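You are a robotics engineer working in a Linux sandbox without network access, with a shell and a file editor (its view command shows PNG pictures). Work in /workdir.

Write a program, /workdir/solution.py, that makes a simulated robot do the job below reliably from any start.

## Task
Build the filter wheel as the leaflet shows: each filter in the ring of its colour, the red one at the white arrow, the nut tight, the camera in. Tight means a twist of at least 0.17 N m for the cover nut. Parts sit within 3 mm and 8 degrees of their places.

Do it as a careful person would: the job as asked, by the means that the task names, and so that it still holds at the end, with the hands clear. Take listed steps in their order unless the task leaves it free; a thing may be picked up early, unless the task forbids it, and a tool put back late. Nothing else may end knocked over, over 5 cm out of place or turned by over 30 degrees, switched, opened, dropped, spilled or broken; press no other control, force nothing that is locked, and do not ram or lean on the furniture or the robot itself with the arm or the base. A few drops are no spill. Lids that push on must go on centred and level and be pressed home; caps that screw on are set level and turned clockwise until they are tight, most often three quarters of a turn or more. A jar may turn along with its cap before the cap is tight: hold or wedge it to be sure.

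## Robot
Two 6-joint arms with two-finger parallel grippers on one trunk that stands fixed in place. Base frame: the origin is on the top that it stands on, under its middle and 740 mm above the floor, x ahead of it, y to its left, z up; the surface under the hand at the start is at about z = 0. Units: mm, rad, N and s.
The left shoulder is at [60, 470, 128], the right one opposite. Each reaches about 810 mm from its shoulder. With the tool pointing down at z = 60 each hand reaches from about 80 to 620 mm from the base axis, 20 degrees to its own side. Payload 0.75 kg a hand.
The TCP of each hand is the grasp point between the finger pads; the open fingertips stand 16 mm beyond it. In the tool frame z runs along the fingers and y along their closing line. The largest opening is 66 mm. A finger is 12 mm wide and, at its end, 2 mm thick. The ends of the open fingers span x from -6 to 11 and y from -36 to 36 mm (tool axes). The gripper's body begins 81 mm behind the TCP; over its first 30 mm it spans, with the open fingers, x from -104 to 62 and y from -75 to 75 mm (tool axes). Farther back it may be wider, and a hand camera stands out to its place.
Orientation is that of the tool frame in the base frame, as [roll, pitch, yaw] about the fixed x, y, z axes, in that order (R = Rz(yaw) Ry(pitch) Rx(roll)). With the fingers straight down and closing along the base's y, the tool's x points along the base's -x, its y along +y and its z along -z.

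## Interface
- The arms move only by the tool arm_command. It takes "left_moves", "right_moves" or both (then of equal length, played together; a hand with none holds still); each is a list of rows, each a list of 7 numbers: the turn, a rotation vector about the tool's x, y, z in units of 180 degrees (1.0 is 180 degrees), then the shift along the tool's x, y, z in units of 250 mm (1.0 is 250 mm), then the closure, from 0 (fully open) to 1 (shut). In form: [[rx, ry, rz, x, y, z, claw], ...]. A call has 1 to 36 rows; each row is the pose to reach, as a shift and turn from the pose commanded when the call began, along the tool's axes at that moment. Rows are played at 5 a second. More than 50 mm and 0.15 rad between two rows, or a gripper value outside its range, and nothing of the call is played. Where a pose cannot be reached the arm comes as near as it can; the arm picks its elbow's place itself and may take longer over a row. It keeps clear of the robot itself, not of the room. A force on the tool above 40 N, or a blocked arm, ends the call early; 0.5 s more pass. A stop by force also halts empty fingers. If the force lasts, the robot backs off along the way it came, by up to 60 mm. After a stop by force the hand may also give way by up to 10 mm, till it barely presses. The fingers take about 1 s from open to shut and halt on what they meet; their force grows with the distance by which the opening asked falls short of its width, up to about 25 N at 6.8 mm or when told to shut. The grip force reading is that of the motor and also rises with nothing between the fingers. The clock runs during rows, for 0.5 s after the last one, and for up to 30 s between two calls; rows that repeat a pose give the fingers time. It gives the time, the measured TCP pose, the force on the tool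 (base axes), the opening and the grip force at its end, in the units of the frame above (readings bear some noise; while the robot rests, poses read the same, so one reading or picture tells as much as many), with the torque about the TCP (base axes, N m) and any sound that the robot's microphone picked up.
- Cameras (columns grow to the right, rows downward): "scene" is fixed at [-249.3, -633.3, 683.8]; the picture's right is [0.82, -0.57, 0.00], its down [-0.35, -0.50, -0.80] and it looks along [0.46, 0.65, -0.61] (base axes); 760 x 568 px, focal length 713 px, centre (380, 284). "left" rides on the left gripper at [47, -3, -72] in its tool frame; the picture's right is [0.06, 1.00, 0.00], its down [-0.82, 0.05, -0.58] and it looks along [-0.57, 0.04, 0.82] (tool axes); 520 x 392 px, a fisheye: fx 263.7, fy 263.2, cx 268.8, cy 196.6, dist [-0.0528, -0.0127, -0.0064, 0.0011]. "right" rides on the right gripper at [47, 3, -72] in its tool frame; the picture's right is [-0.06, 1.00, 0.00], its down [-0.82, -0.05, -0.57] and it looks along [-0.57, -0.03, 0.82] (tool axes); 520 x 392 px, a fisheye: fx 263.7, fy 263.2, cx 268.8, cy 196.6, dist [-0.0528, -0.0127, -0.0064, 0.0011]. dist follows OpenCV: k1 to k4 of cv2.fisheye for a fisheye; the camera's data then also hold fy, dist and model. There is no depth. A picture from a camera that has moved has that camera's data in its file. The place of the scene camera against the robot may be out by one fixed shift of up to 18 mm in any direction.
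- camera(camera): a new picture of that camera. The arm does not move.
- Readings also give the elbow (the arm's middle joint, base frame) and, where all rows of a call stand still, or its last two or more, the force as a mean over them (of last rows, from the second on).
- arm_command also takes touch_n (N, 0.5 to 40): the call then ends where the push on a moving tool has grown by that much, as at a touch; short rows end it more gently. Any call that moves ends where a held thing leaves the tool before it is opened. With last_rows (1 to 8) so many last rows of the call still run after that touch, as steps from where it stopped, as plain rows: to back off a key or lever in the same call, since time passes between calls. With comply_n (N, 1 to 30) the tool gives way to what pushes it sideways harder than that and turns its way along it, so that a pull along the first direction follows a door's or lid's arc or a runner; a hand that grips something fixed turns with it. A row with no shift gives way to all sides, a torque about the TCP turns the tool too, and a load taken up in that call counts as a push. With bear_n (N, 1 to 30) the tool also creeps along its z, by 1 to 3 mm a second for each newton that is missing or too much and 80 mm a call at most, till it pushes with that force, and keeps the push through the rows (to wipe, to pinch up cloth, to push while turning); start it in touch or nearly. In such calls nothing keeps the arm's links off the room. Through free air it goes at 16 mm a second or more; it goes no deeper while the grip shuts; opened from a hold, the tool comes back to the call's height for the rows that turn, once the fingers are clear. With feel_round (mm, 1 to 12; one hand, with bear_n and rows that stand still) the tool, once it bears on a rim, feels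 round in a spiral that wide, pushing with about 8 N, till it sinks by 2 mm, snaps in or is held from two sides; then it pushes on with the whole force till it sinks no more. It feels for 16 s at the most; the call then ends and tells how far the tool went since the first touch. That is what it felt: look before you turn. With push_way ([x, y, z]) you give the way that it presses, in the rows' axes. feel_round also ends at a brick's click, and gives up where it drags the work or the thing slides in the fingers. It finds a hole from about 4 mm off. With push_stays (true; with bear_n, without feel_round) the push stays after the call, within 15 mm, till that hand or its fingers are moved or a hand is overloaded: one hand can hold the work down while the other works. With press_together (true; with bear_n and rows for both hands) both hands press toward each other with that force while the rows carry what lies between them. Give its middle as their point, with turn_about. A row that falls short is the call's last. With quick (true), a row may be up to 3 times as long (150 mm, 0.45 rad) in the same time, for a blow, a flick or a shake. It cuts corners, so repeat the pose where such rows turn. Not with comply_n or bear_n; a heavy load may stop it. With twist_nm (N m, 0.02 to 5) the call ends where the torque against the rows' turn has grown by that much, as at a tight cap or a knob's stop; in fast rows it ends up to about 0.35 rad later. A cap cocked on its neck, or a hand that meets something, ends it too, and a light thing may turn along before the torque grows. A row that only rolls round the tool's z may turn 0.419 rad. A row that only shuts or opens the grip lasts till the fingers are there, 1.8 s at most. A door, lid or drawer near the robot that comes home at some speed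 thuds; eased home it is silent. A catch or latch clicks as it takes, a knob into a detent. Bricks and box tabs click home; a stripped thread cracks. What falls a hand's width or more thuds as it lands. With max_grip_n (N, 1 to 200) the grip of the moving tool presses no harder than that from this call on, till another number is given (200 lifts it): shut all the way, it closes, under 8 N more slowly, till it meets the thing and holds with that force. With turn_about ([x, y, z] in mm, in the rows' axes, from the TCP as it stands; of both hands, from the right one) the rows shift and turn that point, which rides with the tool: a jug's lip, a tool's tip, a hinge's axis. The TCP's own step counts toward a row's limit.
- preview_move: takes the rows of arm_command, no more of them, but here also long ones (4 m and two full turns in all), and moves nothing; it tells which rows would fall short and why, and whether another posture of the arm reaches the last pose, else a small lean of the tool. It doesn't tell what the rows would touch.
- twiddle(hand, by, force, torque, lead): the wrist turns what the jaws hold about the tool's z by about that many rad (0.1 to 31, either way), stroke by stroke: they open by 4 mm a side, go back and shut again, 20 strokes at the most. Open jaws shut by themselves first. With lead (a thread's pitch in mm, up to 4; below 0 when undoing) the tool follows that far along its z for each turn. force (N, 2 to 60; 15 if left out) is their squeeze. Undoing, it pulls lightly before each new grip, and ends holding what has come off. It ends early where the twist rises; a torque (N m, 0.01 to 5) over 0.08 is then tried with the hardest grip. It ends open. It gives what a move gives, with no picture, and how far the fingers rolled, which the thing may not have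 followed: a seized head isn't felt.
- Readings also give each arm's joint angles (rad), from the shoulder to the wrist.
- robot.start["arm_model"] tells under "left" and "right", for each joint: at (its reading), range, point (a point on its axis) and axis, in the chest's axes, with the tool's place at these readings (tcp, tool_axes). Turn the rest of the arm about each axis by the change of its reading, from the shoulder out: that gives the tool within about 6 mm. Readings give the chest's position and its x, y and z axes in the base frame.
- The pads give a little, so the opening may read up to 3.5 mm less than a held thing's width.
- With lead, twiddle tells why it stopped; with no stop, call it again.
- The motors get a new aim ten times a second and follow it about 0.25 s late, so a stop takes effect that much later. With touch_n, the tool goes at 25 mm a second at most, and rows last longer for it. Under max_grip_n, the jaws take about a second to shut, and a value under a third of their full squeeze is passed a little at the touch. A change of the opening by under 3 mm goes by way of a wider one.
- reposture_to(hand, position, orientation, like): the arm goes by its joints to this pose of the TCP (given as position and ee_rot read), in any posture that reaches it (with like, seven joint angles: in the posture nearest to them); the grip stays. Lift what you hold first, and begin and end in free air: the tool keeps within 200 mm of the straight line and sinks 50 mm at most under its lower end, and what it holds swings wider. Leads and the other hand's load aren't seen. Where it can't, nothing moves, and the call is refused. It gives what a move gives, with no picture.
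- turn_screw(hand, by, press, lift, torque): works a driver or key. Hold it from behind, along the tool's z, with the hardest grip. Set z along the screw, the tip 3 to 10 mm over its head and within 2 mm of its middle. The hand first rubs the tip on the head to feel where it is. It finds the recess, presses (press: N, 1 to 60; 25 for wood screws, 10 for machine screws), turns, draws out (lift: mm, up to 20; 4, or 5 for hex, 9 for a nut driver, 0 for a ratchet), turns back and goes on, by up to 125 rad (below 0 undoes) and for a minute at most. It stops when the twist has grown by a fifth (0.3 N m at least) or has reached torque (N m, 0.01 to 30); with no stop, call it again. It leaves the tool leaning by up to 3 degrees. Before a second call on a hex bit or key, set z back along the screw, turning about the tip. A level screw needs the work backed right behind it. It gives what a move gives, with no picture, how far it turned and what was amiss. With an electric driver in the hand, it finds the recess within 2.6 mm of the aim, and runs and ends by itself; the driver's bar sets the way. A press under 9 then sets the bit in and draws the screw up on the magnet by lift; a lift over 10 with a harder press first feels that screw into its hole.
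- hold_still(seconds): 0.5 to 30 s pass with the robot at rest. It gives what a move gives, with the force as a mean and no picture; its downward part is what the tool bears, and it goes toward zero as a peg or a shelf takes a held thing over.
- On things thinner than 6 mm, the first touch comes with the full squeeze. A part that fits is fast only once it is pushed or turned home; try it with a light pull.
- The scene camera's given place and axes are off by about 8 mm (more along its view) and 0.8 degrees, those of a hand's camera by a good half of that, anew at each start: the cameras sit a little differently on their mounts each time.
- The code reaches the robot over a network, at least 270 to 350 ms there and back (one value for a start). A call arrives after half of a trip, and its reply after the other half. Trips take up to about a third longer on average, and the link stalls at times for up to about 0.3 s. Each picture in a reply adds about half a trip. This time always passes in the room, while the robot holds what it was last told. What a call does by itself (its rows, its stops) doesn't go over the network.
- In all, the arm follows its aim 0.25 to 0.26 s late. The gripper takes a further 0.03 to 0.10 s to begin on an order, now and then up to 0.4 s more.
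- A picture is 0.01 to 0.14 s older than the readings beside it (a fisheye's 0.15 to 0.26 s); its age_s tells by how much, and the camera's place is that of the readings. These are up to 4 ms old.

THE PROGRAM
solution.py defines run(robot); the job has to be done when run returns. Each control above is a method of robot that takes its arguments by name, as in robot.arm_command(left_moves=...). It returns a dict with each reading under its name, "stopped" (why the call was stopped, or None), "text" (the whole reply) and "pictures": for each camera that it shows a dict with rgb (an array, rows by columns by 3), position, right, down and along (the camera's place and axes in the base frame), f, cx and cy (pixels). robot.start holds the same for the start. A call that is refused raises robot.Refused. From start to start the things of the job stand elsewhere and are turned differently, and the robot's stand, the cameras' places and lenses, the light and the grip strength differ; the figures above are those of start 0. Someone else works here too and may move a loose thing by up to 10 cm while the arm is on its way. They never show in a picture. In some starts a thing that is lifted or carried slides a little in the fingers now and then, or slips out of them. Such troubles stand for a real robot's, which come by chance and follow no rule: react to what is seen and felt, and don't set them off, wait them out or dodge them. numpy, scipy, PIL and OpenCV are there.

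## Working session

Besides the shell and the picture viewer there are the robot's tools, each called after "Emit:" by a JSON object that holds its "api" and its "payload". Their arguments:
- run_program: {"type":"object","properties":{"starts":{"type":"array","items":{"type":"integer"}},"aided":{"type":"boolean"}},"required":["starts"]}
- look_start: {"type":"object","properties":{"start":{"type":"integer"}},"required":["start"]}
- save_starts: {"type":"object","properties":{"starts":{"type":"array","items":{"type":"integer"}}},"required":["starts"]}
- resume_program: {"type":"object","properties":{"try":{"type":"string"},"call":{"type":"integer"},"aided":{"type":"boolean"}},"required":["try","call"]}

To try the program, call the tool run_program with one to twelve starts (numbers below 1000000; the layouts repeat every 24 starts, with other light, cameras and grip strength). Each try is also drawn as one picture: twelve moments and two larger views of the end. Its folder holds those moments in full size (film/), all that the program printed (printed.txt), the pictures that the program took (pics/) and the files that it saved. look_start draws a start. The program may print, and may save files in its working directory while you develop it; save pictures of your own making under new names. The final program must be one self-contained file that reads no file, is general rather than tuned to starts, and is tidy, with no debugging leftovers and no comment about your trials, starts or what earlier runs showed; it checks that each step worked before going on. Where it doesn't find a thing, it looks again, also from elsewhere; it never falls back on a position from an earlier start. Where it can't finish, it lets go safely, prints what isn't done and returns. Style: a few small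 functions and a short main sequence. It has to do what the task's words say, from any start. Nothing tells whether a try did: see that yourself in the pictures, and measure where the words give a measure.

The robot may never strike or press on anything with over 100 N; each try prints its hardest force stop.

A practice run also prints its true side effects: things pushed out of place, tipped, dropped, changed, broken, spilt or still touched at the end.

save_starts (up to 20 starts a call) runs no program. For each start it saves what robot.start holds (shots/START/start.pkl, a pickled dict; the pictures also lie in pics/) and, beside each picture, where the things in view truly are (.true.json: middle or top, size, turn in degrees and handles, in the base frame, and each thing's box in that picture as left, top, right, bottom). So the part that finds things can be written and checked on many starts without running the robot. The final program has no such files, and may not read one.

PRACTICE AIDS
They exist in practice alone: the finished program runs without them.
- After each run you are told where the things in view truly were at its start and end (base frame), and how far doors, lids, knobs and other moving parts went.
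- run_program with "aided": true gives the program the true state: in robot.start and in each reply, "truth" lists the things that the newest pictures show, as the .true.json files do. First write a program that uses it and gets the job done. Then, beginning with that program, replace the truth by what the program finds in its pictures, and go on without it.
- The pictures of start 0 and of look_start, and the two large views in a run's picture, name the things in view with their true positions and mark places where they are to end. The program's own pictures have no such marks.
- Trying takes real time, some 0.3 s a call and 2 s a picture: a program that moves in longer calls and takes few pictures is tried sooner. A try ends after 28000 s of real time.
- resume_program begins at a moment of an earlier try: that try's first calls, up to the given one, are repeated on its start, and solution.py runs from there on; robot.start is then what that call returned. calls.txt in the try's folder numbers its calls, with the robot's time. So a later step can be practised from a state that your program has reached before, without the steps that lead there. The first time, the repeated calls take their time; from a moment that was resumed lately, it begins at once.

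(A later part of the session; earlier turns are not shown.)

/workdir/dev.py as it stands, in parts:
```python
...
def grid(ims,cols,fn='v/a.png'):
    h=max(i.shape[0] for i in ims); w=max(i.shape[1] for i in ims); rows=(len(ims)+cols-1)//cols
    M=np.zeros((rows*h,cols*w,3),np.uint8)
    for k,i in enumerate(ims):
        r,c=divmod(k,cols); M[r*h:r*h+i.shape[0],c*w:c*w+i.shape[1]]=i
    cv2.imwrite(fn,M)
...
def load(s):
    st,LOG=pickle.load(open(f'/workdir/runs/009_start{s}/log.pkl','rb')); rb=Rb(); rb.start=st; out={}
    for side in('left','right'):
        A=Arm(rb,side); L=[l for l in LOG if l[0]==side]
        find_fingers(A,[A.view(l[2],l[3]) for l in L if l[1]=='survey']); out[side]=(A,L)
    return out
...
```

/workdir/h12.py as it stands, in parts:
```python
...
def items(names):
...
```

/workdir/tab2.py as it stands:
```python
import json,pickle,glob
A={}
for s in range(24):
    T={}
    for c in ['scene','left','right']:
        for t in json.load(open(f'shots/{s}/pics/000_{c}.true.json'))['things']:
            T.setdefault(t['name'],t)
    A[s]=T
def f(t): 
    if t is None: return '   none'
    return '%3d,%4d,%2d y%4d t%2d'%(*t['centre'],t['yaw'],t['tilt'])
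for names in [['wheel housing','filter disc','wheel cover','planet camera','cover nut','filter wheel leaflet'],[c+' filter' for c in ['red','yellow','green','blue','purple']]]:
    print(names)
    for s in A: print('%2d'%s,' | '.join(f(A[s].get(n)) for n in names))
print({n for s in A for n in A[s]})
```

```bash
cd /workdir && cat e6.py dev.py h11.py && python3 tab2.py
```

```text
import pickle, json
def gaze(arm, place, roll, lean, side, offset):
    az = heading(place - arm.pivots[1])
    axes = turn(Z * az) @ turn([side, -lean, 0]) @ turn(Z * roll) @ DOWN
    return frame(place - axes @ offset, axes)

def polar(arm, az, roll):
    az *= arm.sign
    return frame(arm.pivots[1] * [1, 1, 0] + 310 * turn(Z * az)[:, 0] + 230 * Z, turn(Z * (az + roll * arm.sign)) @ turn(Y * 0.25) @ DOWN)

def run(robot):
    import os
    s = int(os.getcwd().split('start')[-1]) if 'start' in os.getcwd() else None
    L, R = Arm(robot, "left"), Arm(robot, "right")
    T = {t['name']: np.array(t['centre']) for t in robot.start['truth']}
    LOG = []
    def shot(A, tag):
        r = robot.camera(camera=A.side); p = r['pictures'][A.side]
        A.joints = A.solve(camera_pose(p) @ inverse(A.told_mount), A.joints)
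        for t in r['truth']: T[t['name']] = np.array(t['centre'])
        LOG.append((A.side, tag, p, A.joints, A.opening, r['truth']))
    R.move(polar(R, 0.1, -1.57))
    for A in (L, R):
        for az, roll in [(0.2, -1.57), (-0.25, -1.57), (-0.7, -1.57), (-1.15, -1.57), (-1.6, -1.57), (-1.4, 1.57), (-0.95, 1.57), (-0.5, 1.57), (-0.05, 1.57)]:
            A.move(polar(A, az, roll), step=45); shot(A, 'survey')
        c = T['wheel housing'] * [1, 1, 0] + 9 * Z
        for roll, lean, side, d in [(0, 0.3, 0, 190), (1, 0.5, -0.2, 130), (2, 0.2, 0.2, 120), (0, 0.1, 0, 115), (-2, 0.2, -0.2, 120), (-1, 0.5, 0.2, 130), (0, 0.3, 0, 120)]:
            A.move(gaze(A, c, roll * A.sign, lean, side * A.sign, np.array([0, 0, d])), step=45); shot(A, 'cal')
        for n in (['filter disc'] + [c + ' filter' for c in FILTERS] if A is L else ['wheel cover', 'cover nut', 'planet camera']):
            if n not in T: print('missing', n); continue
            c = T[n]; r = np.linalg.norm((c - A.pivots[1])[:2]); lean = 0.35 if c[0] > 390 else -0.2 if r < 200 else 0
            big = 25 * (n in ('filter disc', 'wheel cover', 'planet camera'))
            for roll, off in [(0, (-30, 0, 105 + big)), (1.2 * A.sign * (1 if c[0] < 390 else -1), (3, 0, 75 + big))]:
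                try: A.move(gaze(A, c, roll, lean, 0, np.array(off)), step=45); shot(A, n)
                except (Trouble, robot.Refused) as e: print(n, e)
        A.move(shifted(A.pose, 60 * Z)); A.move(polar(A, 0.1, 0), step=45)
    pickle.dump((robot.start, LOG), open('log.pkl', 'wb'))
import glob,pickle,json,sys,time
for f in sorted(glob.glob('/workdir/src/[1-8]*.py')): exec(compile(open(f).read(),f,'exec'))
np.set_printoptions(suppress=True,precision=2,linewidth=180)
def campose(p):
    return frame(p['position'],Rotation.from_matrix(np.array([p['right'],p['down'],p['along']]).T).as_matrix())
def draw(view,items,sc=2,box=None,txt=''):
    im=(255*(view.rgb[...,::-1]/255.)**0.8).astype(np.uint8); im[~view.clear]=im[~view.clear]//2+40
    im=cv2.resize(im,None,fx=sc,fy=sc,interpolation=cv2.INTER_CUBIC); U=[]
    for shape,pose in items:
        u=view.project(carry(pose,shape(carry(inverse(pose),view.pose[:3,3]))[:,:3])); U.append(u)
        for a in u: cv2.circle(im,(int((a[0]+.5)*sc*16),int((a[1]+.5)*sc*16)),12,(255,0,255),-1,cv2.LINE_AA,4)
    if np.isscalar(box):
        c=np.clip(np.median(np.vstack(U),0),[box,box],[520-box,392-box]); box=[c[0]-box,c[1]-box,c[0]+box,c[1]+box]
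    if box is not None: box=[int(b*sc) for b in box]; im=im[box[1]:box[3],box[0]:box[2]]
    im=np.ascontiguousarray(im[::-1,::-1]); cv2.putText(im,txt,(2,12),0,0.42,(0,255,255),1); return im
def grid(ims,cols,fn='v/a.png'):
    h=max(i.shape[0] for i in ims); w=max(i.shape[1] for i in ims); rows=(len(ims)+cols-1)//cols
    M=np.zeros((rows*h,cols*w,3),np.uint8)
    for k,i in enumerate(ims):
        r,c=divmod(k,cols); M[r*h:r*h+i.shape[0],c*w:c*w+i.shape[1]]=i
    cv2.imwrite(fn,M)
class Rb: pass
def truth(s):
    T={}
    for c in ['scene','left','right']:
        for t in json.load(open(f'/workdir/shots/{s%24}/pics/000_{c}.true.json'))['things']: T.setdefault(t['name'],t)
    N={'housing':'wheel housing','disc':'filter disc','cover':'wheel cover','nut':'cover nut','camera':'planet camera',**{c:c+' filter' for c in FILTERS},'leaflet':'filter wheel leaflet'}
    return {k:T.get(n) for k,n in N.items()}
SS=[25,27,28,29,31,36,37,39,40,44,46,47]
NAMES={'housing':'wheel housing','disc':'filter disc','cover':'wheel cover','nut':'cover nut','camera':'planet camera',**{c:c+' filter' for c in FILTERS}}
def load(s):
    st,LOG=pickle.load(open(f'/workdir/runs/009_start{s}/log.pkl','rb')); rb=Rb(); rb.start=st; out={}
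    for side in('left','right'):
        A=Arm(rb,side); L=[l for l in LOG if l[0]==side]
        find_fingers(A,[A.view(l[2],l[3]) for l in L if l[1]=='survey']); out[side]=(A,L)
    return out
def crop(v,c,half,n=130):
    u=v.project(np.array(c,float)); d=np.linalg.norm(v.pose[:3,3]-c); w=int(2*half*264/d)
    im=cv2.getRectSubPix(np.uint8(v.rgb),(w,w),tuple(map(float,u)))[::-1,::-1,::-1]
    return cv2.resize(im,(n,n),interpolation=cv2.INTER_CUBIC)
from dev import *
from multiprocessing import Pool
def job(s):
    D=load(s); P=all_parts(); out=''; res={}; C=pickle.load(open('cal3.pkl','rb'))[s]; T=truth(s); ims=[]
    for side,(A,L) in D.items():
        A.offsets,A.mount,H=C[side]
        hc=[t for l in L for t in l[5] if t['name']=='wheel housing'][0]['centre']; W=frame([264.6,hc[1],9])@inverse(frame(H[:3,3]*[1,1,0]+9*Z,H[:3,:3]))
        V=[A.view(l[2],l[3]) for l in L if l[1]=='survey']
        for n in (('disc',)+FILTERS if side=='left' else ('cover','nut','camera')):
            if len(sys.argv)>1 and n not in sys.argv[1:]: continue
            p=P[n]; fs=spot(V,p,np.array([[-40,-20 if side=='left' else -520],[530,580 if side=='left' else 20]]))
            out+=f'{s} {n:7}'+' '.join('%.2f%s'%(f.score,'*' if np.linalg.norm((carry(W,p.middle(f.pose))-T[n]['centre'])[:2])<22 else ' ') for f in fs).ljust(20)
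            LL=[l for l in L if l[1]==NAMES[n]]
            if len(LL)<2: out+='\n'; continue
            t=[t for t in LL[1][5] if t['name']==NAMES[n]][0]; c=np.array(t['centre']); VV=[A.view(l[2],l[3]) for l in LL]
            fs=spot(VV,p,around(c,40))
            if not fs: out+=' NONE\n'; continue
            f=fs[0]; c0=carry(W@f.pose,Z*{'disc':10.5,'cover':15.5}.get(n,p.height/2))
            out+=' | %.2f %s tilt %.0f/%d\n'%(f.score,(c0-c).round(1),np.degrees(tilt(f.pose)),t['tilt']); res[n]=f.pose
            if f.score<0.62 or abs(np.degrees(tilt(f.pose))-t['tilt'])>6: ims+=[draw(v,[(p.shape,f.pose)],sc=2,box=55,txt='%d %.2f'%(s,f.score)) for v in VV]
    return out,res,ims
if __name__=='__main__':
    R=Pool(2).map(job,SS); L=''.join(r[0] for r in R).split('\n'); print('\n'.join(sorted(L,key=lambda l:l[3:9]))); pickle.dump({s:r[1] for s,r in zip(SS,R)},open('poses.pkl','wb'))
    ims=[i for r in R for i in r[2]]; print(len(ims)); ims and grid(ims[:42],6)
['wheel housing', 'filter disc', 'wheel cover', 'planet camera', 'cover nut', 'filter wheel leaflet']
 0 265, -40,39 y -90 t 0 | 285, 128,20 y -40 t 0 |  77,-185,16 y-175 t 0 | 321,-373,39 y  65 t 0 | 209,-367,17 y-139 t 0 | 504, -57,133 y -95 t 0
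 1 264,  60,39 y -90 t 0 | 309, 227,20 y-109 t 0 | 225,-123,25 y -77 t 0 | 359,-259,39 y 106 t 0 | 189,-295,17 y -43 t 0 | 506,  68,133 y -89 t 0
 2 265, -40,39 y -90 t 0 | 285, 128,20 y -40 t 0 | 269,-218,25 y -90 t 0 | 323,-377,39 y  89 t 0 | 186,-368,17 y 167 t 0 | 501, -90,133 y -90 t 0
 3 265, -40,39 y -90 t 0 | 285, 128,20 y -40 t 0 | 147,-231,23 y-120 t 5 | 317,-385,39 y  52 t 0 | 191,-388,17 y  88 t 0 | 492, -49,133 y -89 t 0
 4 264, -40,39 y -90 t 0 | 285, 127,20 y -40 t 0 | 269,-218,25 y -90 t 0 | 486,-368,30 y -22 t 0 | 226,-371,17 y -76 t 0 | 497, -90,133 y -89 t 0
 5 264,  60,39 y -90 t 0 | 285, 227,20 y -40 t 0 | 234,-123,25 y  85 t 0 | 275,-357,21 y  13 t79 | 115,-316, 8 y 138 t 0 | 509, 115,133 y -91 t 0
 6 264,  10,39 y -90 t 0 | 285, 178,20 y -40 t 0 | 148,-216,23 y -51 t 5 | 302,-341,39 y -14 t 0 | 224,-382, 8 y 112 t 0 | 506,   8,133 y -93 t 0
 7 265, -40,39 y -90 t 0 | 285, 127,20 y -40 t 0 | 123,-235,21 y   8 t 5 | 416,-423,19 y  43 t90 | 205,-414,13 y   1 t90 | 504, -33,133 y -95 t 0
 8 264,  60,39 y -90 t 0 | 285, 227,20 y -40 t 0 | 163,-213,25 y  83 t 0 | 424,-237,30 y 158 t 0 | 151,-329, 8 y  84 t 0 | 502,  49,133 y -88 t 0
 9 264,  10,39 y -90 t 0 | 217, 188,20 y   5 t 0 | 269,-168,25 y -90 t 0 | 293,-380,30 y 168 t 0 | 227,-333,17 y-148 t 0 | 509,  19,133 y -89 t 0
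10 264,  10,39 y -90 t 0 | 285, 178,20 y -40 t 0 | 269,-168,25 y -90 t 0 | 317,-317,39 y 158 t 0 | 187,-326,17 y 139 t 0 | 507, -37,133 y -89 t 0
11 264,  60,39 y -90 t 0 | 285, 228,20 y -40 t 0 | 164,-136,25 y 104 t 0 | 428,-285,30 y 148 t 0 | 113,-337, 8 y 115 t 0 | 501,   8,133 y -92 t 0
12 264,  10,39 y -90 t 0 | 285, 178,20 y -40 t 0 | 192,-164,25 y-178 t 0 | 293,-331,39 y-115 t 0 | 219,-364,12 y   3 t90 | 494,  12,133 y -89 t 0
13 264,  60,39 y -90 t 0 | 285, 227,20 y -40 t 0 | 221,-131,25 y  -7 t 0 | 321,-276,39 y   5 t 0 | 233,-247,17 y   0 t 0 | 503,  51,133 y -94 t 0
14 265, -40,39 y -90 t 0 | 285, 128,20 y -40 t 0 | 148,-271,23 y  60 t 7 | 328,-359,39 y -91 t 0 | 223,-412, 8 y 135 t 0 | 499,-124,133 y -88 t 0
15 265, -40,39 y -90 t 0 | 285, 128,20 y -40 t 0 | 269,-218,25 y -90 t 0 | 418,-281,19 y  93 t90 | 225,-348,17 y 164 t 0 | 488, -36,133 y -90 t 0
16 264, -40,39 y -90 t 0 | 285, 127,20 y -40 t 0 | 229,-223,25 y -77 t 0 | 303,-456,21 y 168 t82 | 231,-368,17 y  15 t 0 | 506, -96,133 y -90 t 0
17 265, -40,39 y -90 t 0 | 285, 128,20 y -40 t 0 | 188,-229,25 y-180 t 0 | 397,-279,30 y-180 t 0 | 210,-345,17 y -90 t 0 | 492, -22,133 y -90 t 0
18 264, -40,39 y -90 t 0 | 285, 127,20 y -40 t 0 | 129,-250,22 y 176 t 5 | 290,-394,39 y  -7 t 0 | 198,-399,17 y -60 t 0 | 503, -46,133 y -89 t 0
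19 265, -40,39 y -90 t 0 | 285, 128,20 y -40 t 0 | 269,-218,25 y -90 t 0 | 395,-352,30 y 162 t 0 | 213,-375,17 y -62 t 0 | 488, -62,133 y -90 t 0
20    none | 285, 227,20 y -40 t 0 | 269,-118,25 y -90 t 0 | 262,-349,20 y-171 t83 | 182,-268,17 y -87 t 0 |    none
21 264,  10,39 y -90 t 0 | 285, 177,20 y -40 t 0 | 269,-168,25 y -90 t 0 | 309,-393,19 y-177 t87 | 194,-339,17 y 143 t 0 | 508, -10,133 y -91 t 0
22 265, -40,39 y -90 t 0 | 285, 128,20 y -40 t 0 | 269,-218,25 y -90 t 0 | 334,-337,39 y  20 t 0 | 203,-375,17 y 145 t 0 | 496, -58,133 y -90 t 0
23 264, -40,39 y -90 t 0 | 285, 127,20 y -40 t 0 |  99,-202,20 y  87 t 4 | 331,-327,39 y-138 t 0 | 183,-329,17 y-153 t 0 | 501,-161,133 y -88 t 0
['red filter', 'yellow filter', 'green filter', 'blue filter', 'purple filter']
 0 123, 262, 6 y 177 t 0 | 119, 167, 6 y  88 t 0 | 360, 268,15 y-133 t 0 | 253, 238,15 y -90 t 0 | 247, 302,15 y-180 t 0
 1 217, 505, 6 y 161 t 0 |  89, 208, 6 y -97 t 0 | 313, 391,15 y-120 t 0 | 253, 338,15 y -90 t 0 | 258, 425,13 y-172 t39
 2 188, 295,15 y  35 t 0 | 193, 195,15 y -90 t 0 | 320, 240,15 y -90 t 0 | 253, 238,15 y -90 t 0 | 292, 391, 6 y-156 t 0
 3 188, 318,15 y  12 t 0 | 112,  49, 6 y-123 t 0 | 320, 240,15 y -90 t 0 | 253, 238,15 y -90 t 0 | 292, 393, 6 y  46 t 0
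 4 186, 275,15 y-169 t 0 | 193, 195,15 y -90 t 0 | 438, 284, 6 y-111 t 0 | 253, 238,15 y -90 t 0 | 176, 366, 6 y  32 t 0
 5 184, 425,13 y-147 t39 | 154, 251,11 y -90 t23 | 331, 359,15 y -93 t 0 | 253, 338,15 y -90 t 0 | 329, 431,11 y  85 t24
 6 181, 368,15 y 127 t 0 | 111, 280, 6 y -53 t 0 | 320, 290,15 y -90 t 0 | 253, 288,15 y -90 t 0 | 189, 438, 6 y  59 t 0
 7 140, 365, 6 y  89 t 0 |  91, 165, 6 y -31 t 0 | 370, 249,13 y -20 t36 | 256, 257,15 y -73 t 0 | 314, 369, 6 y 162 t 0
 8 250, 461, 6 y-179 t 0 | 193, 295,15 y -90 t 0 | 302, 351,15 y 101 t 0 | 253, 338,15 y -90 t 0 | 434, 399, 6 y -46 t 0
 9 158, 320,12 y -35 t31 |  93, 150, 6 y   7 t 0 | 320, 290,15 y -90 t 0 | 253, 288,15 y -90 t 0 | 278, 466, 6 y  53 t 0
10 208, 411, 6 y  38 t 0 |  94, 211, 6 y-134 t 0 | 320, 290,15 y -90 t 0 | 253, 288,15 y -90 t 0 | 432, 355, 6 y -15 t 0
11 214, 410,15 y 178 t 0 | 193, 295,15 y -90 t 0 | 442, 348, 6 y  42 t 0 | 253, 338,15 y -90 t 0 | 247, 522, 6 y  47 t 0
12 190, 377,12 y -54 t32 | 193, 245,15 y -90 t 0 | 487, 281, 6 y -52 t 0 | 253, 288,15 y -90 t 0 | 307, 349,15 y  83 t 0
13 198, 427,12 y-140 t31 |  11, 288, 6 y 178 t 0 | 320, 340,15 y -90 t 0 | 253, 338,15 y -90 t 0 | 308, 408,15 y  56 t 0
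14 192, 303,15 y 160 t 0 |  99, 168, 6 y  26 t 0 | 315, 274,15 y-168 t 0 | 253, 274,15 y 106 t 0 | 155, 366, 6 y-123 t 0
15 269, 400, 6 y -73 t 0 | 193, 195,15 y -90 t 0 | 308, 271,15 y -21 t 0 | 253, 238,15 y -90 t 0 | 440, 223, 6 y-171 t 0
16 218, 307,15 y-121 t 0 | 193, 195,15 y -90 t 0 | 475, 198, 6 y -42 t 0 | 264, 252,15 y -69 t 0 | 465, 273, 6 y  75 t 0
17 222, 312,15 y 135 t 0 | 154, 212,11 y-141 t24 | 419, 258, 6 y -32 t 0 | 253, 238,15 y -90 t 0 | 319, 309,15 y  54 t 0
18 203, 285,15 y -90 t 0 | 193, 195,15 y -90 t 0 | 410, 290, 6 y -64 t 0 | 253, 238,15 y -90 t 0 | 260, 333,11 y 114 t21
19 116, 235, 6 y 153 t 0 |  71, 145, 6 y -96 t 0 | 320, 240,15 y -90 t 0 | 253, 238,15 y -90 t 0 | 217, 296,15 y 159 t 0
20 262, 511, 6 y -60 t 0 |  57, 273, 6 y-136 t 0 | 320, 340,15 y -90 t 0 | 253, 338,15 y -90 t 0 | 263, 395,15 y  54 t 0
21 219, 379,12 y  35 t27 | 156, 252,11 y  69 t26 | 320, 290,15 y -90 t 0 | 253, 288,15 y -90 t 0 | 420, 440, 6 y  41 t 0
22 188, 308,15 y-135 t 0 |  96,  23, 6 y   8 t 0 | 320, 240,15 y -90 t 0 | 253, 238,15 y -90 t 0 | 249, 367, 6 y -63 t 0
23 167, 325,13 y  10 t37 | 107, 171, 6 y 117 t 0 | 320, 240,15 y -90 t 0 | 253, 238,15 y -90 t 0 | 239, 325,13 y 130 t37
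{'yellow filter', 'yellow plug', 'wheel housing', 'red lead', 'green plug', 'yellow lead', 'red filter', 'purple filter', 'green filter', 'wheel cover', 'blue filter', 'filter disc', 'filter wheel leaflet', 'filter wheel board', 'planet camera', 'cover nut', 'red plug'}
```

View /workdir/start0/pics/000_scene.png

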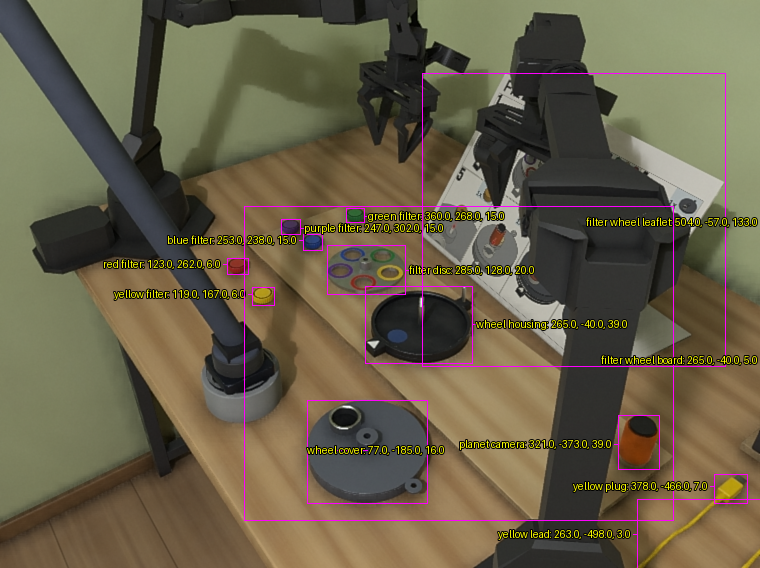

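```bash
cd /workdir && cat h10.py h12.py; ls runs; ls runs/009_start25; ls v | head -50
```

```text
from dev import *
from multiprocessing import Pool
def job(s):
    D=load(s); P=all_parts(); out=''; res={}; C=pickle.load(open('cal2.pkl','rb'))[s]
    for side,(A,L) in D.items():
        A.offsets,A.mount,H=C[side]
        for k in range(2):
            V=[A.view(l[2],l[3]) for l in L if l[1]=='cal']
            S=[(v,Fit([v],housing_shape,H,P['housing'].spread)) for v in V]
            H=calibrate(A,[x for x in S if x[1].score>0.55])
        E=[gap(f.pose,H)*[1,1,1,57,57,57] for v,f in S]
        out+=f'{s} {side[0]} {np.array([f.score for v,f in S])} sd {np.std(E,0)} H {H[:3,3].round(1)} off {(A.offsets*1e3).round()}\n'
        res[side]=(A.offsets,A.mount,H)
    return out,res
if __name__=='__main__':
    R=Pool(2).map(job,SS); print(''.join(r[0] for r in R)); pickle.dump({s:r[1] for s,r in zip(SS,R)},open('cal3.pkl','wb'))
from dev import *
C=pickle.load(open('cal3.pkl','rb')); PO=pickle.load(open('poses.pkl','rb'))
def fil(p,n):
    def shape(eye): return np.vstack([drum(p[0],p[1],p[2],eye,contrast(n,WOOD)),circle(12.5*Z,p[3],DARKER),circle(12.5*Z,p[4],LIGHTER)])
    return shape
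def cam(p,n):
    def shape(eye):
        cap=circle(60*Z,p[3],-contrast('orange')) if eye[2]>90 else drum(p[3],p[2],60,eye,BLACK_ON_WOOD)
        nose=drum(p[4],0,p[1],eye,GREY_ON_WOOD); nose=nose[nose[:,2]<p[1]-.5][:99*int(eye[2]<90)]
        return np.vstack([drum(p[0],p[1],p[2],eye,contrast('orange',WOOD)),cap,nose])
    return shape
def nut(p,n):
    def shape(eye):
        b=contrast('brass',WOOD)
        return np.vstack([drum(p[0],p[1],15,eye,b),circle(15*Z,p[2],DARKER) if eye[2]>35 else drum(p[3],0,0.1,eye,b)[:99*int(eye[2]<6)]])
    return shape
def hou(p,n):
    def shape(eye):
        middle, half = facing(np.zeros(3), 72, eye)
        arrow = np.array([[-p[4], 0, p[5]], [-p[6], p[7], p[5]], [-p[6], -p[7], p[5]]])
        rim = np.vstack([circle(p[0] * Z, 72, BLACK_ON_WOOD, middle + np.pi, np.pi - half), circle(0 * Z, p[1], BLACK_ON_WOOD, middle, half)[:99 * (half > 0.3)]])
        return np.vstack([rim[abs(rim[:, 1]) > 16], circle([-42, 0, p[2]], p[3], contrast("blue")),
                      flanks(np.zeros(3), p[8], 15, 38, eye, LIGHTER), flanks(np.zeros(3), p[9], 45, 57, eye, LIGHTER)]
                     + [line(arrow[k], arrow[k - 1], arrow.mean(0) - arrow[k - 2], LIGHTER, 5) for k in range(3)])
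    return shape
DD={s:load(s) for s in SS}
def items(names):
    I=[]
    for s in SS:
        T=truth(s)
        for side,(A,L) in DD[s].items():
            A.offsets,A.mount,H=C[s][side]
            for n in names:
                if n=='housing': I.append((n,[A.view(l[2],l[3]) for l in L if l[1]=='cal'][::2],H,True)); continue
                LL=[l for l in L if l[1]==NAMES[n]]
                if len(LL)==2 and n in PO[s]:
                    flat=T[n]['tilt']==0; P=PO[s][n]
                    if flat: P=frame(carry(P,10*Z)-10*Z)
                    I.append((n,[A.view(l[2],l[3]) for l in LL],P,flat))
    return I
ims=[]
for names,mk,p in [(['red','green','blue','purple'],fil,[15.8,4,11,14,12]),(['camera'],cam,[18.5,11,57,16,15.9]),(['nut'],nut,[12.3,4,3.2,7.5]),(['housing'],hou,[16.2,72,9.3,14,73.4,16.8,88.5,8.6,3.95,3.1])]:
    I=items(names); p=np.array(p,float); poses=[i[2] for i in I]
    for it in range(5):
        N=len(p); Hs=np.eye(N)*1.; g=np.zeros(N); sc=[]
        for k,(n,V,P0,flat) in enumerate(I):
            sp=np.array([10,10,8]+[0.002 if flat else .2]*2+[.4])
            f=Fit(V,mk(p,n),P0,sp,2,poses[k]); poses[k]=f.pose; sc.append(f.score); J=[];r=[]
            for v in V:
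                eye=carry(inverse(f.pose),v.pose[:3,3]); o=mk(p,n)(eye); keep=v.shows(v.project(carry(f.pose,o[:,:3])))
                pts,e,nr,tr=find_edges(v,f.pose,o,3); m=lambda P,q:((v.project(carry(P,q))-e)*nr).sum(1); m0=m(f.pose,pts)
                O=[mk(p+1e-4*d,n)(eye) for d in np.eye(N)]
                if any(len(x)!=len(o) for x in O): continue
                w=np.sqrt(tr/(1+(m0/0.8)**2))
                J.append(np.array([m(f.pose,x[keep,:3])-m0 for x in O]+[m(nudge(f.pose,1e-4*d),pts)-m0 for d in np.eye(6)]).T/1e-4*w[:,None]); r.append(m0*w)
            if not J: continue
            J=np.vstack(J); r=np.concatenate(r); A_=J.T@J; b=J.T@r; B=np.linalg.inv(A_[N:,N:]+np.diag(1/sp**2))
            Hs+=A_[:N,:N]-A_[:N,N:]@B@A_[N:,:N]; g+=b[:N]-A_[:N,N:]@B@b[N:]
        p=p-np.linalg.solve(Hs,g)
    print(names,p,'score',np.percentile(sc,[0,10,50]),'z',np.array([P[2,3] for P,i in zip(poses,I) if i[3]]).round(1),'tilt',np.array([np.degrees(tilt(P)) for P,i in zip(poses,I) if not i[3]]).round())
    ks=[k for k,i in enumerate(I) if not i[3]][:3]+[0]
    if names!=['housing']: ims+=[draw(v,[(mk(p,I[k][0]),poses[k])],sc=3,box=45) for k in ks[-3:] for v in I[k][1]]
grid(ims,6)
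002_start1
004_start15
005_start15
006_start10
006_start19
006_start2
007_start10
007_start19
007_start2
008_start5
008_start7
009_start25
009_start27
009_start28
009_start29
009_start31
009_start36
009_start37
009_start39
009_start40
009_start44
009_start46
009_start47
calls.txt
film
film.png
log.pkl
pics
printed.txt
solution.py
a.png
b.png
c.png
c10.png
c19.png
c2.png
d.png
```

```bash
cd /workdir && cat h9.py; cat runs/009_start25/printed.txt | head -20; head -c 1500 runs/009_start25/calls.txt; python3 -c "
import pickle
st,LOG=pickle.load(open('runs/009_start25/log.pkl','rb'))
print(st.keys()); print(st['arm_model']['left']); print(LOG[12][5][:3])"
```

```text
from dev import *
from multiprocessing import Pool
def job(s):
    D=load(s); P=all_parts(); out=''; res={}; ims=[]
    for side,(A,L) in D.items():
        V=[A.view(l[2],l[3]) for l in L if l[1]=='survey']
        F=[spot([v],P['housing'],np.array([[120,-200],[400,220]])) for v in V[3:7]]
        out+=f'{s} {side[0]} '+' | '.join(' '.join('%.2f(%d,%d)'%(f.score,*f.pose[:2,3]) for f in fs[:2]) for fs in F)+'\n'
        H=max((f for fs in F for f in fs),key=lambda f:f.score).pose; S=[]
        for l in L:
            if l[1]!='cal': continue
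            v=A.view(l[2],l[3]); fs=spot([v],P['housing'],around(H[:3,3],45))
            if fs and fs[0].score>0.5: S.append((v,fs[0]))
            if not fs or fs[0].score<0.7: ims.append(draw(v,[(housing_shape,f.pose) for f in fs[:1]],sc=.75,txt='%d %.2f'%(s,fs[0].score if fs else 0)))
        H=calibrate(A,S); E=[]
        for v,f in S:
            v=A.view(v.picture,v.joints); g=Fit([v],housing_shape,H,P['housing'].spread); E.append(gap(g.pose,H)*[1,1,1,57,57,57])
        out+=f'      {np.array([f.score for v,f in S])} sd {np.std(E,0)} H {H[:3,3].round(1)} off {(A.offsets*1e3).round()}\n'
        res[side]=(A.offsets,A.mount,H)
    return out,res,ims
if __name__=='__main__':
    R=Pool(2).map(job,SS); print(''.join(r[0] for r in R)); pickle.dump({s:r[1] for s,r in zip(SS,R)},open('cal2.pkl','wb'))
    ims=[i for r in R for i in r[2]]; print(len(ims)); grid(ims[:16],4)
1 4.0 s arm_command
2 7.7 s arm_command
3 8.1 s camera
4 10.4 s arm_command
5 10.8 s camera
6 13.1 s arm_command
7 13.5 s camera
8 15.8 s arm_command
9 16.2 s camera
10 18.4 s arm_command
11 18.8 s camera
12 24.7 s arm_command
13 27.4 s arm_command
14 27.9 s camera
15 30.1 s arm_command
16 30.5 s camera
17 32.8 s arm_command
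18 33.1 s camera
19 35.4 s arm_command
20 35.8 s camera
21 41.9 s arm_command
22 43.2 s arm_command
23 43.6 s camera
24 46.9 s arm_command
25 47.2 s camera
26 50.7 s arm_command
27 51.0 s camera
28 56.1 s arm_command
29 56.6 s camera
30 61.7 s arm_command
31 62.0 s camera
32 65.5 s arm_command
33 65.9 s camera
34 69.2 s arm_command
35 69.7 s camera
36 71.9 s arm_command
37 72.4 s camera
38 75.8 s arm_command
39 76.4 s camera
40 79.1 s arm_command
41 79.5 s camera
42 83.0 s arm_command
43 83.3 s camera
44 85.6 s arm_command
45 86.8 s arm_command
46 87.2 s camera
47 88.5 s arm_command
48 88.8 s camera
49 92.3 s arm_command
50 92.7 s camera
51 96.2 s arm_command
52 96.5 s camera
53 100.6 s arm_command
54 101.0 s camera
55 104.5 s arm_command
56 104.9 s camera
57 107.8 s arm_command
58 108.2 s camera
59 111.7 s arm_command
60 112.0 s camera
61 113.7 s arm_command
62 116.5 s arm_command
63 117.8 s arm_command
64 118.2 s camera
65 120.5 s arm_command
66 120.9 s camera
67 123.2 s arm_command
68 123.5 s camera
69 125.7 s arm_command
70 126.1 s camera
71 128.5 s arm_command
72 128.8 s camera
73 134.7 s arm_command
74 137.5 s arm_command
75 137.9 s camera
76 140.1 dict_keys(['stopped', 'text', 'clock', 'left_position', 'left_ee_rot', 'left_force', 'left_ft_torque', 'left_opening', 'left_grip_force', 'left_joint angles', 'left_elbow', 'right_position', 'right_ee_rot', 'right_force', 'right_ft_torque', 'right_opening', 'right_grip_force', 'right_joint angles', 'right_elbow', 'chest position', 'chest axes', 'truth', 'pictures', 'arm_model'])
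{'at': [0.63722, -0.17226, 0.0, 1.5317, 0.00087, 1.79909, 0.6353], 'range': [[-3.05433, 3.05433], [-1.81514, 1.22173], [0.0, 0.0], [0.03491, 3.10669], [-3.05433, 3.05433], [-1.8326, 2.19911], [-3.05433, 3.05433]], 'point': [[60.0, 470.0, -48.0], [60.0, 470.0, 0.0], [60.0, 470.0, 0.0], [65.8, 465.7, 305.8], [223.0, 349.4, 347.8], [301.6, 291.2, 368.7], [300.1, 292.2, 264.0]], 'axis': [[0.0, 0.0, -1.0], [0.5949, 0.8038, 0.0], [0.0, 0.0, 0.0], [0.5949, 0.8038, 0.0], [-0.7859, 0.5817, -0.2098], [0.5951, 0.8037, -0.0008], [0.014, -0.0094, 0.9999]], 'slides': [False, False, False, False, False, False, False], 'tcp': [298.9, 293.1, 169.0], 'tool_axes': [[-0.9999, 0.0011, 0.0133], [0.0013, 1.0, 0.0094], [-0.0132, 0.0094, -0.9999]]}
[{'name': 'filter disc', 'centre': [309.0, 227.0, 20.0], 'size': [126.0, 125.0, 21.0], 'yaw': -109.0, 'tilt': 0, 'foot_top_z': [9.0, 30.0]}, {'name': 'red filter', 'centre': [217.0, 505.0, 6.0], 'size': [32.0, 32.0, 12.0], 'yaw': 161.0, 'tilt': 0, 'foot_top_z': [0.0, 13.0]}, {'name': 'yellow filter', 'centre': [89.0, 208.0, 6.0], 'size': [32.0, 32.0, 12.0], 'yaw': -97.0, 'tilt': 0, 'foot_top_z': [0.0, 13.0]}]
```

```bash
cd /workdir && cat > k1.py <<'E'
from dev import *
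C=pickle.load(open('cal3.pkl','rb'))
s=39
D=load(s); ims=[]
for side,(A,L) in D.items():
    A.offsets,A.mount,H=C[s][side]
    for l in [l for l in L if l[1]=='survey']:
        ims.append(cv2.resize(np.uint8(l[2]['rgb'])[::-1,::-1,::-1],None,fx=.55,fy=.55))
grid(ims,5)
E
python3 k1.py
```

```text
(no output)
```

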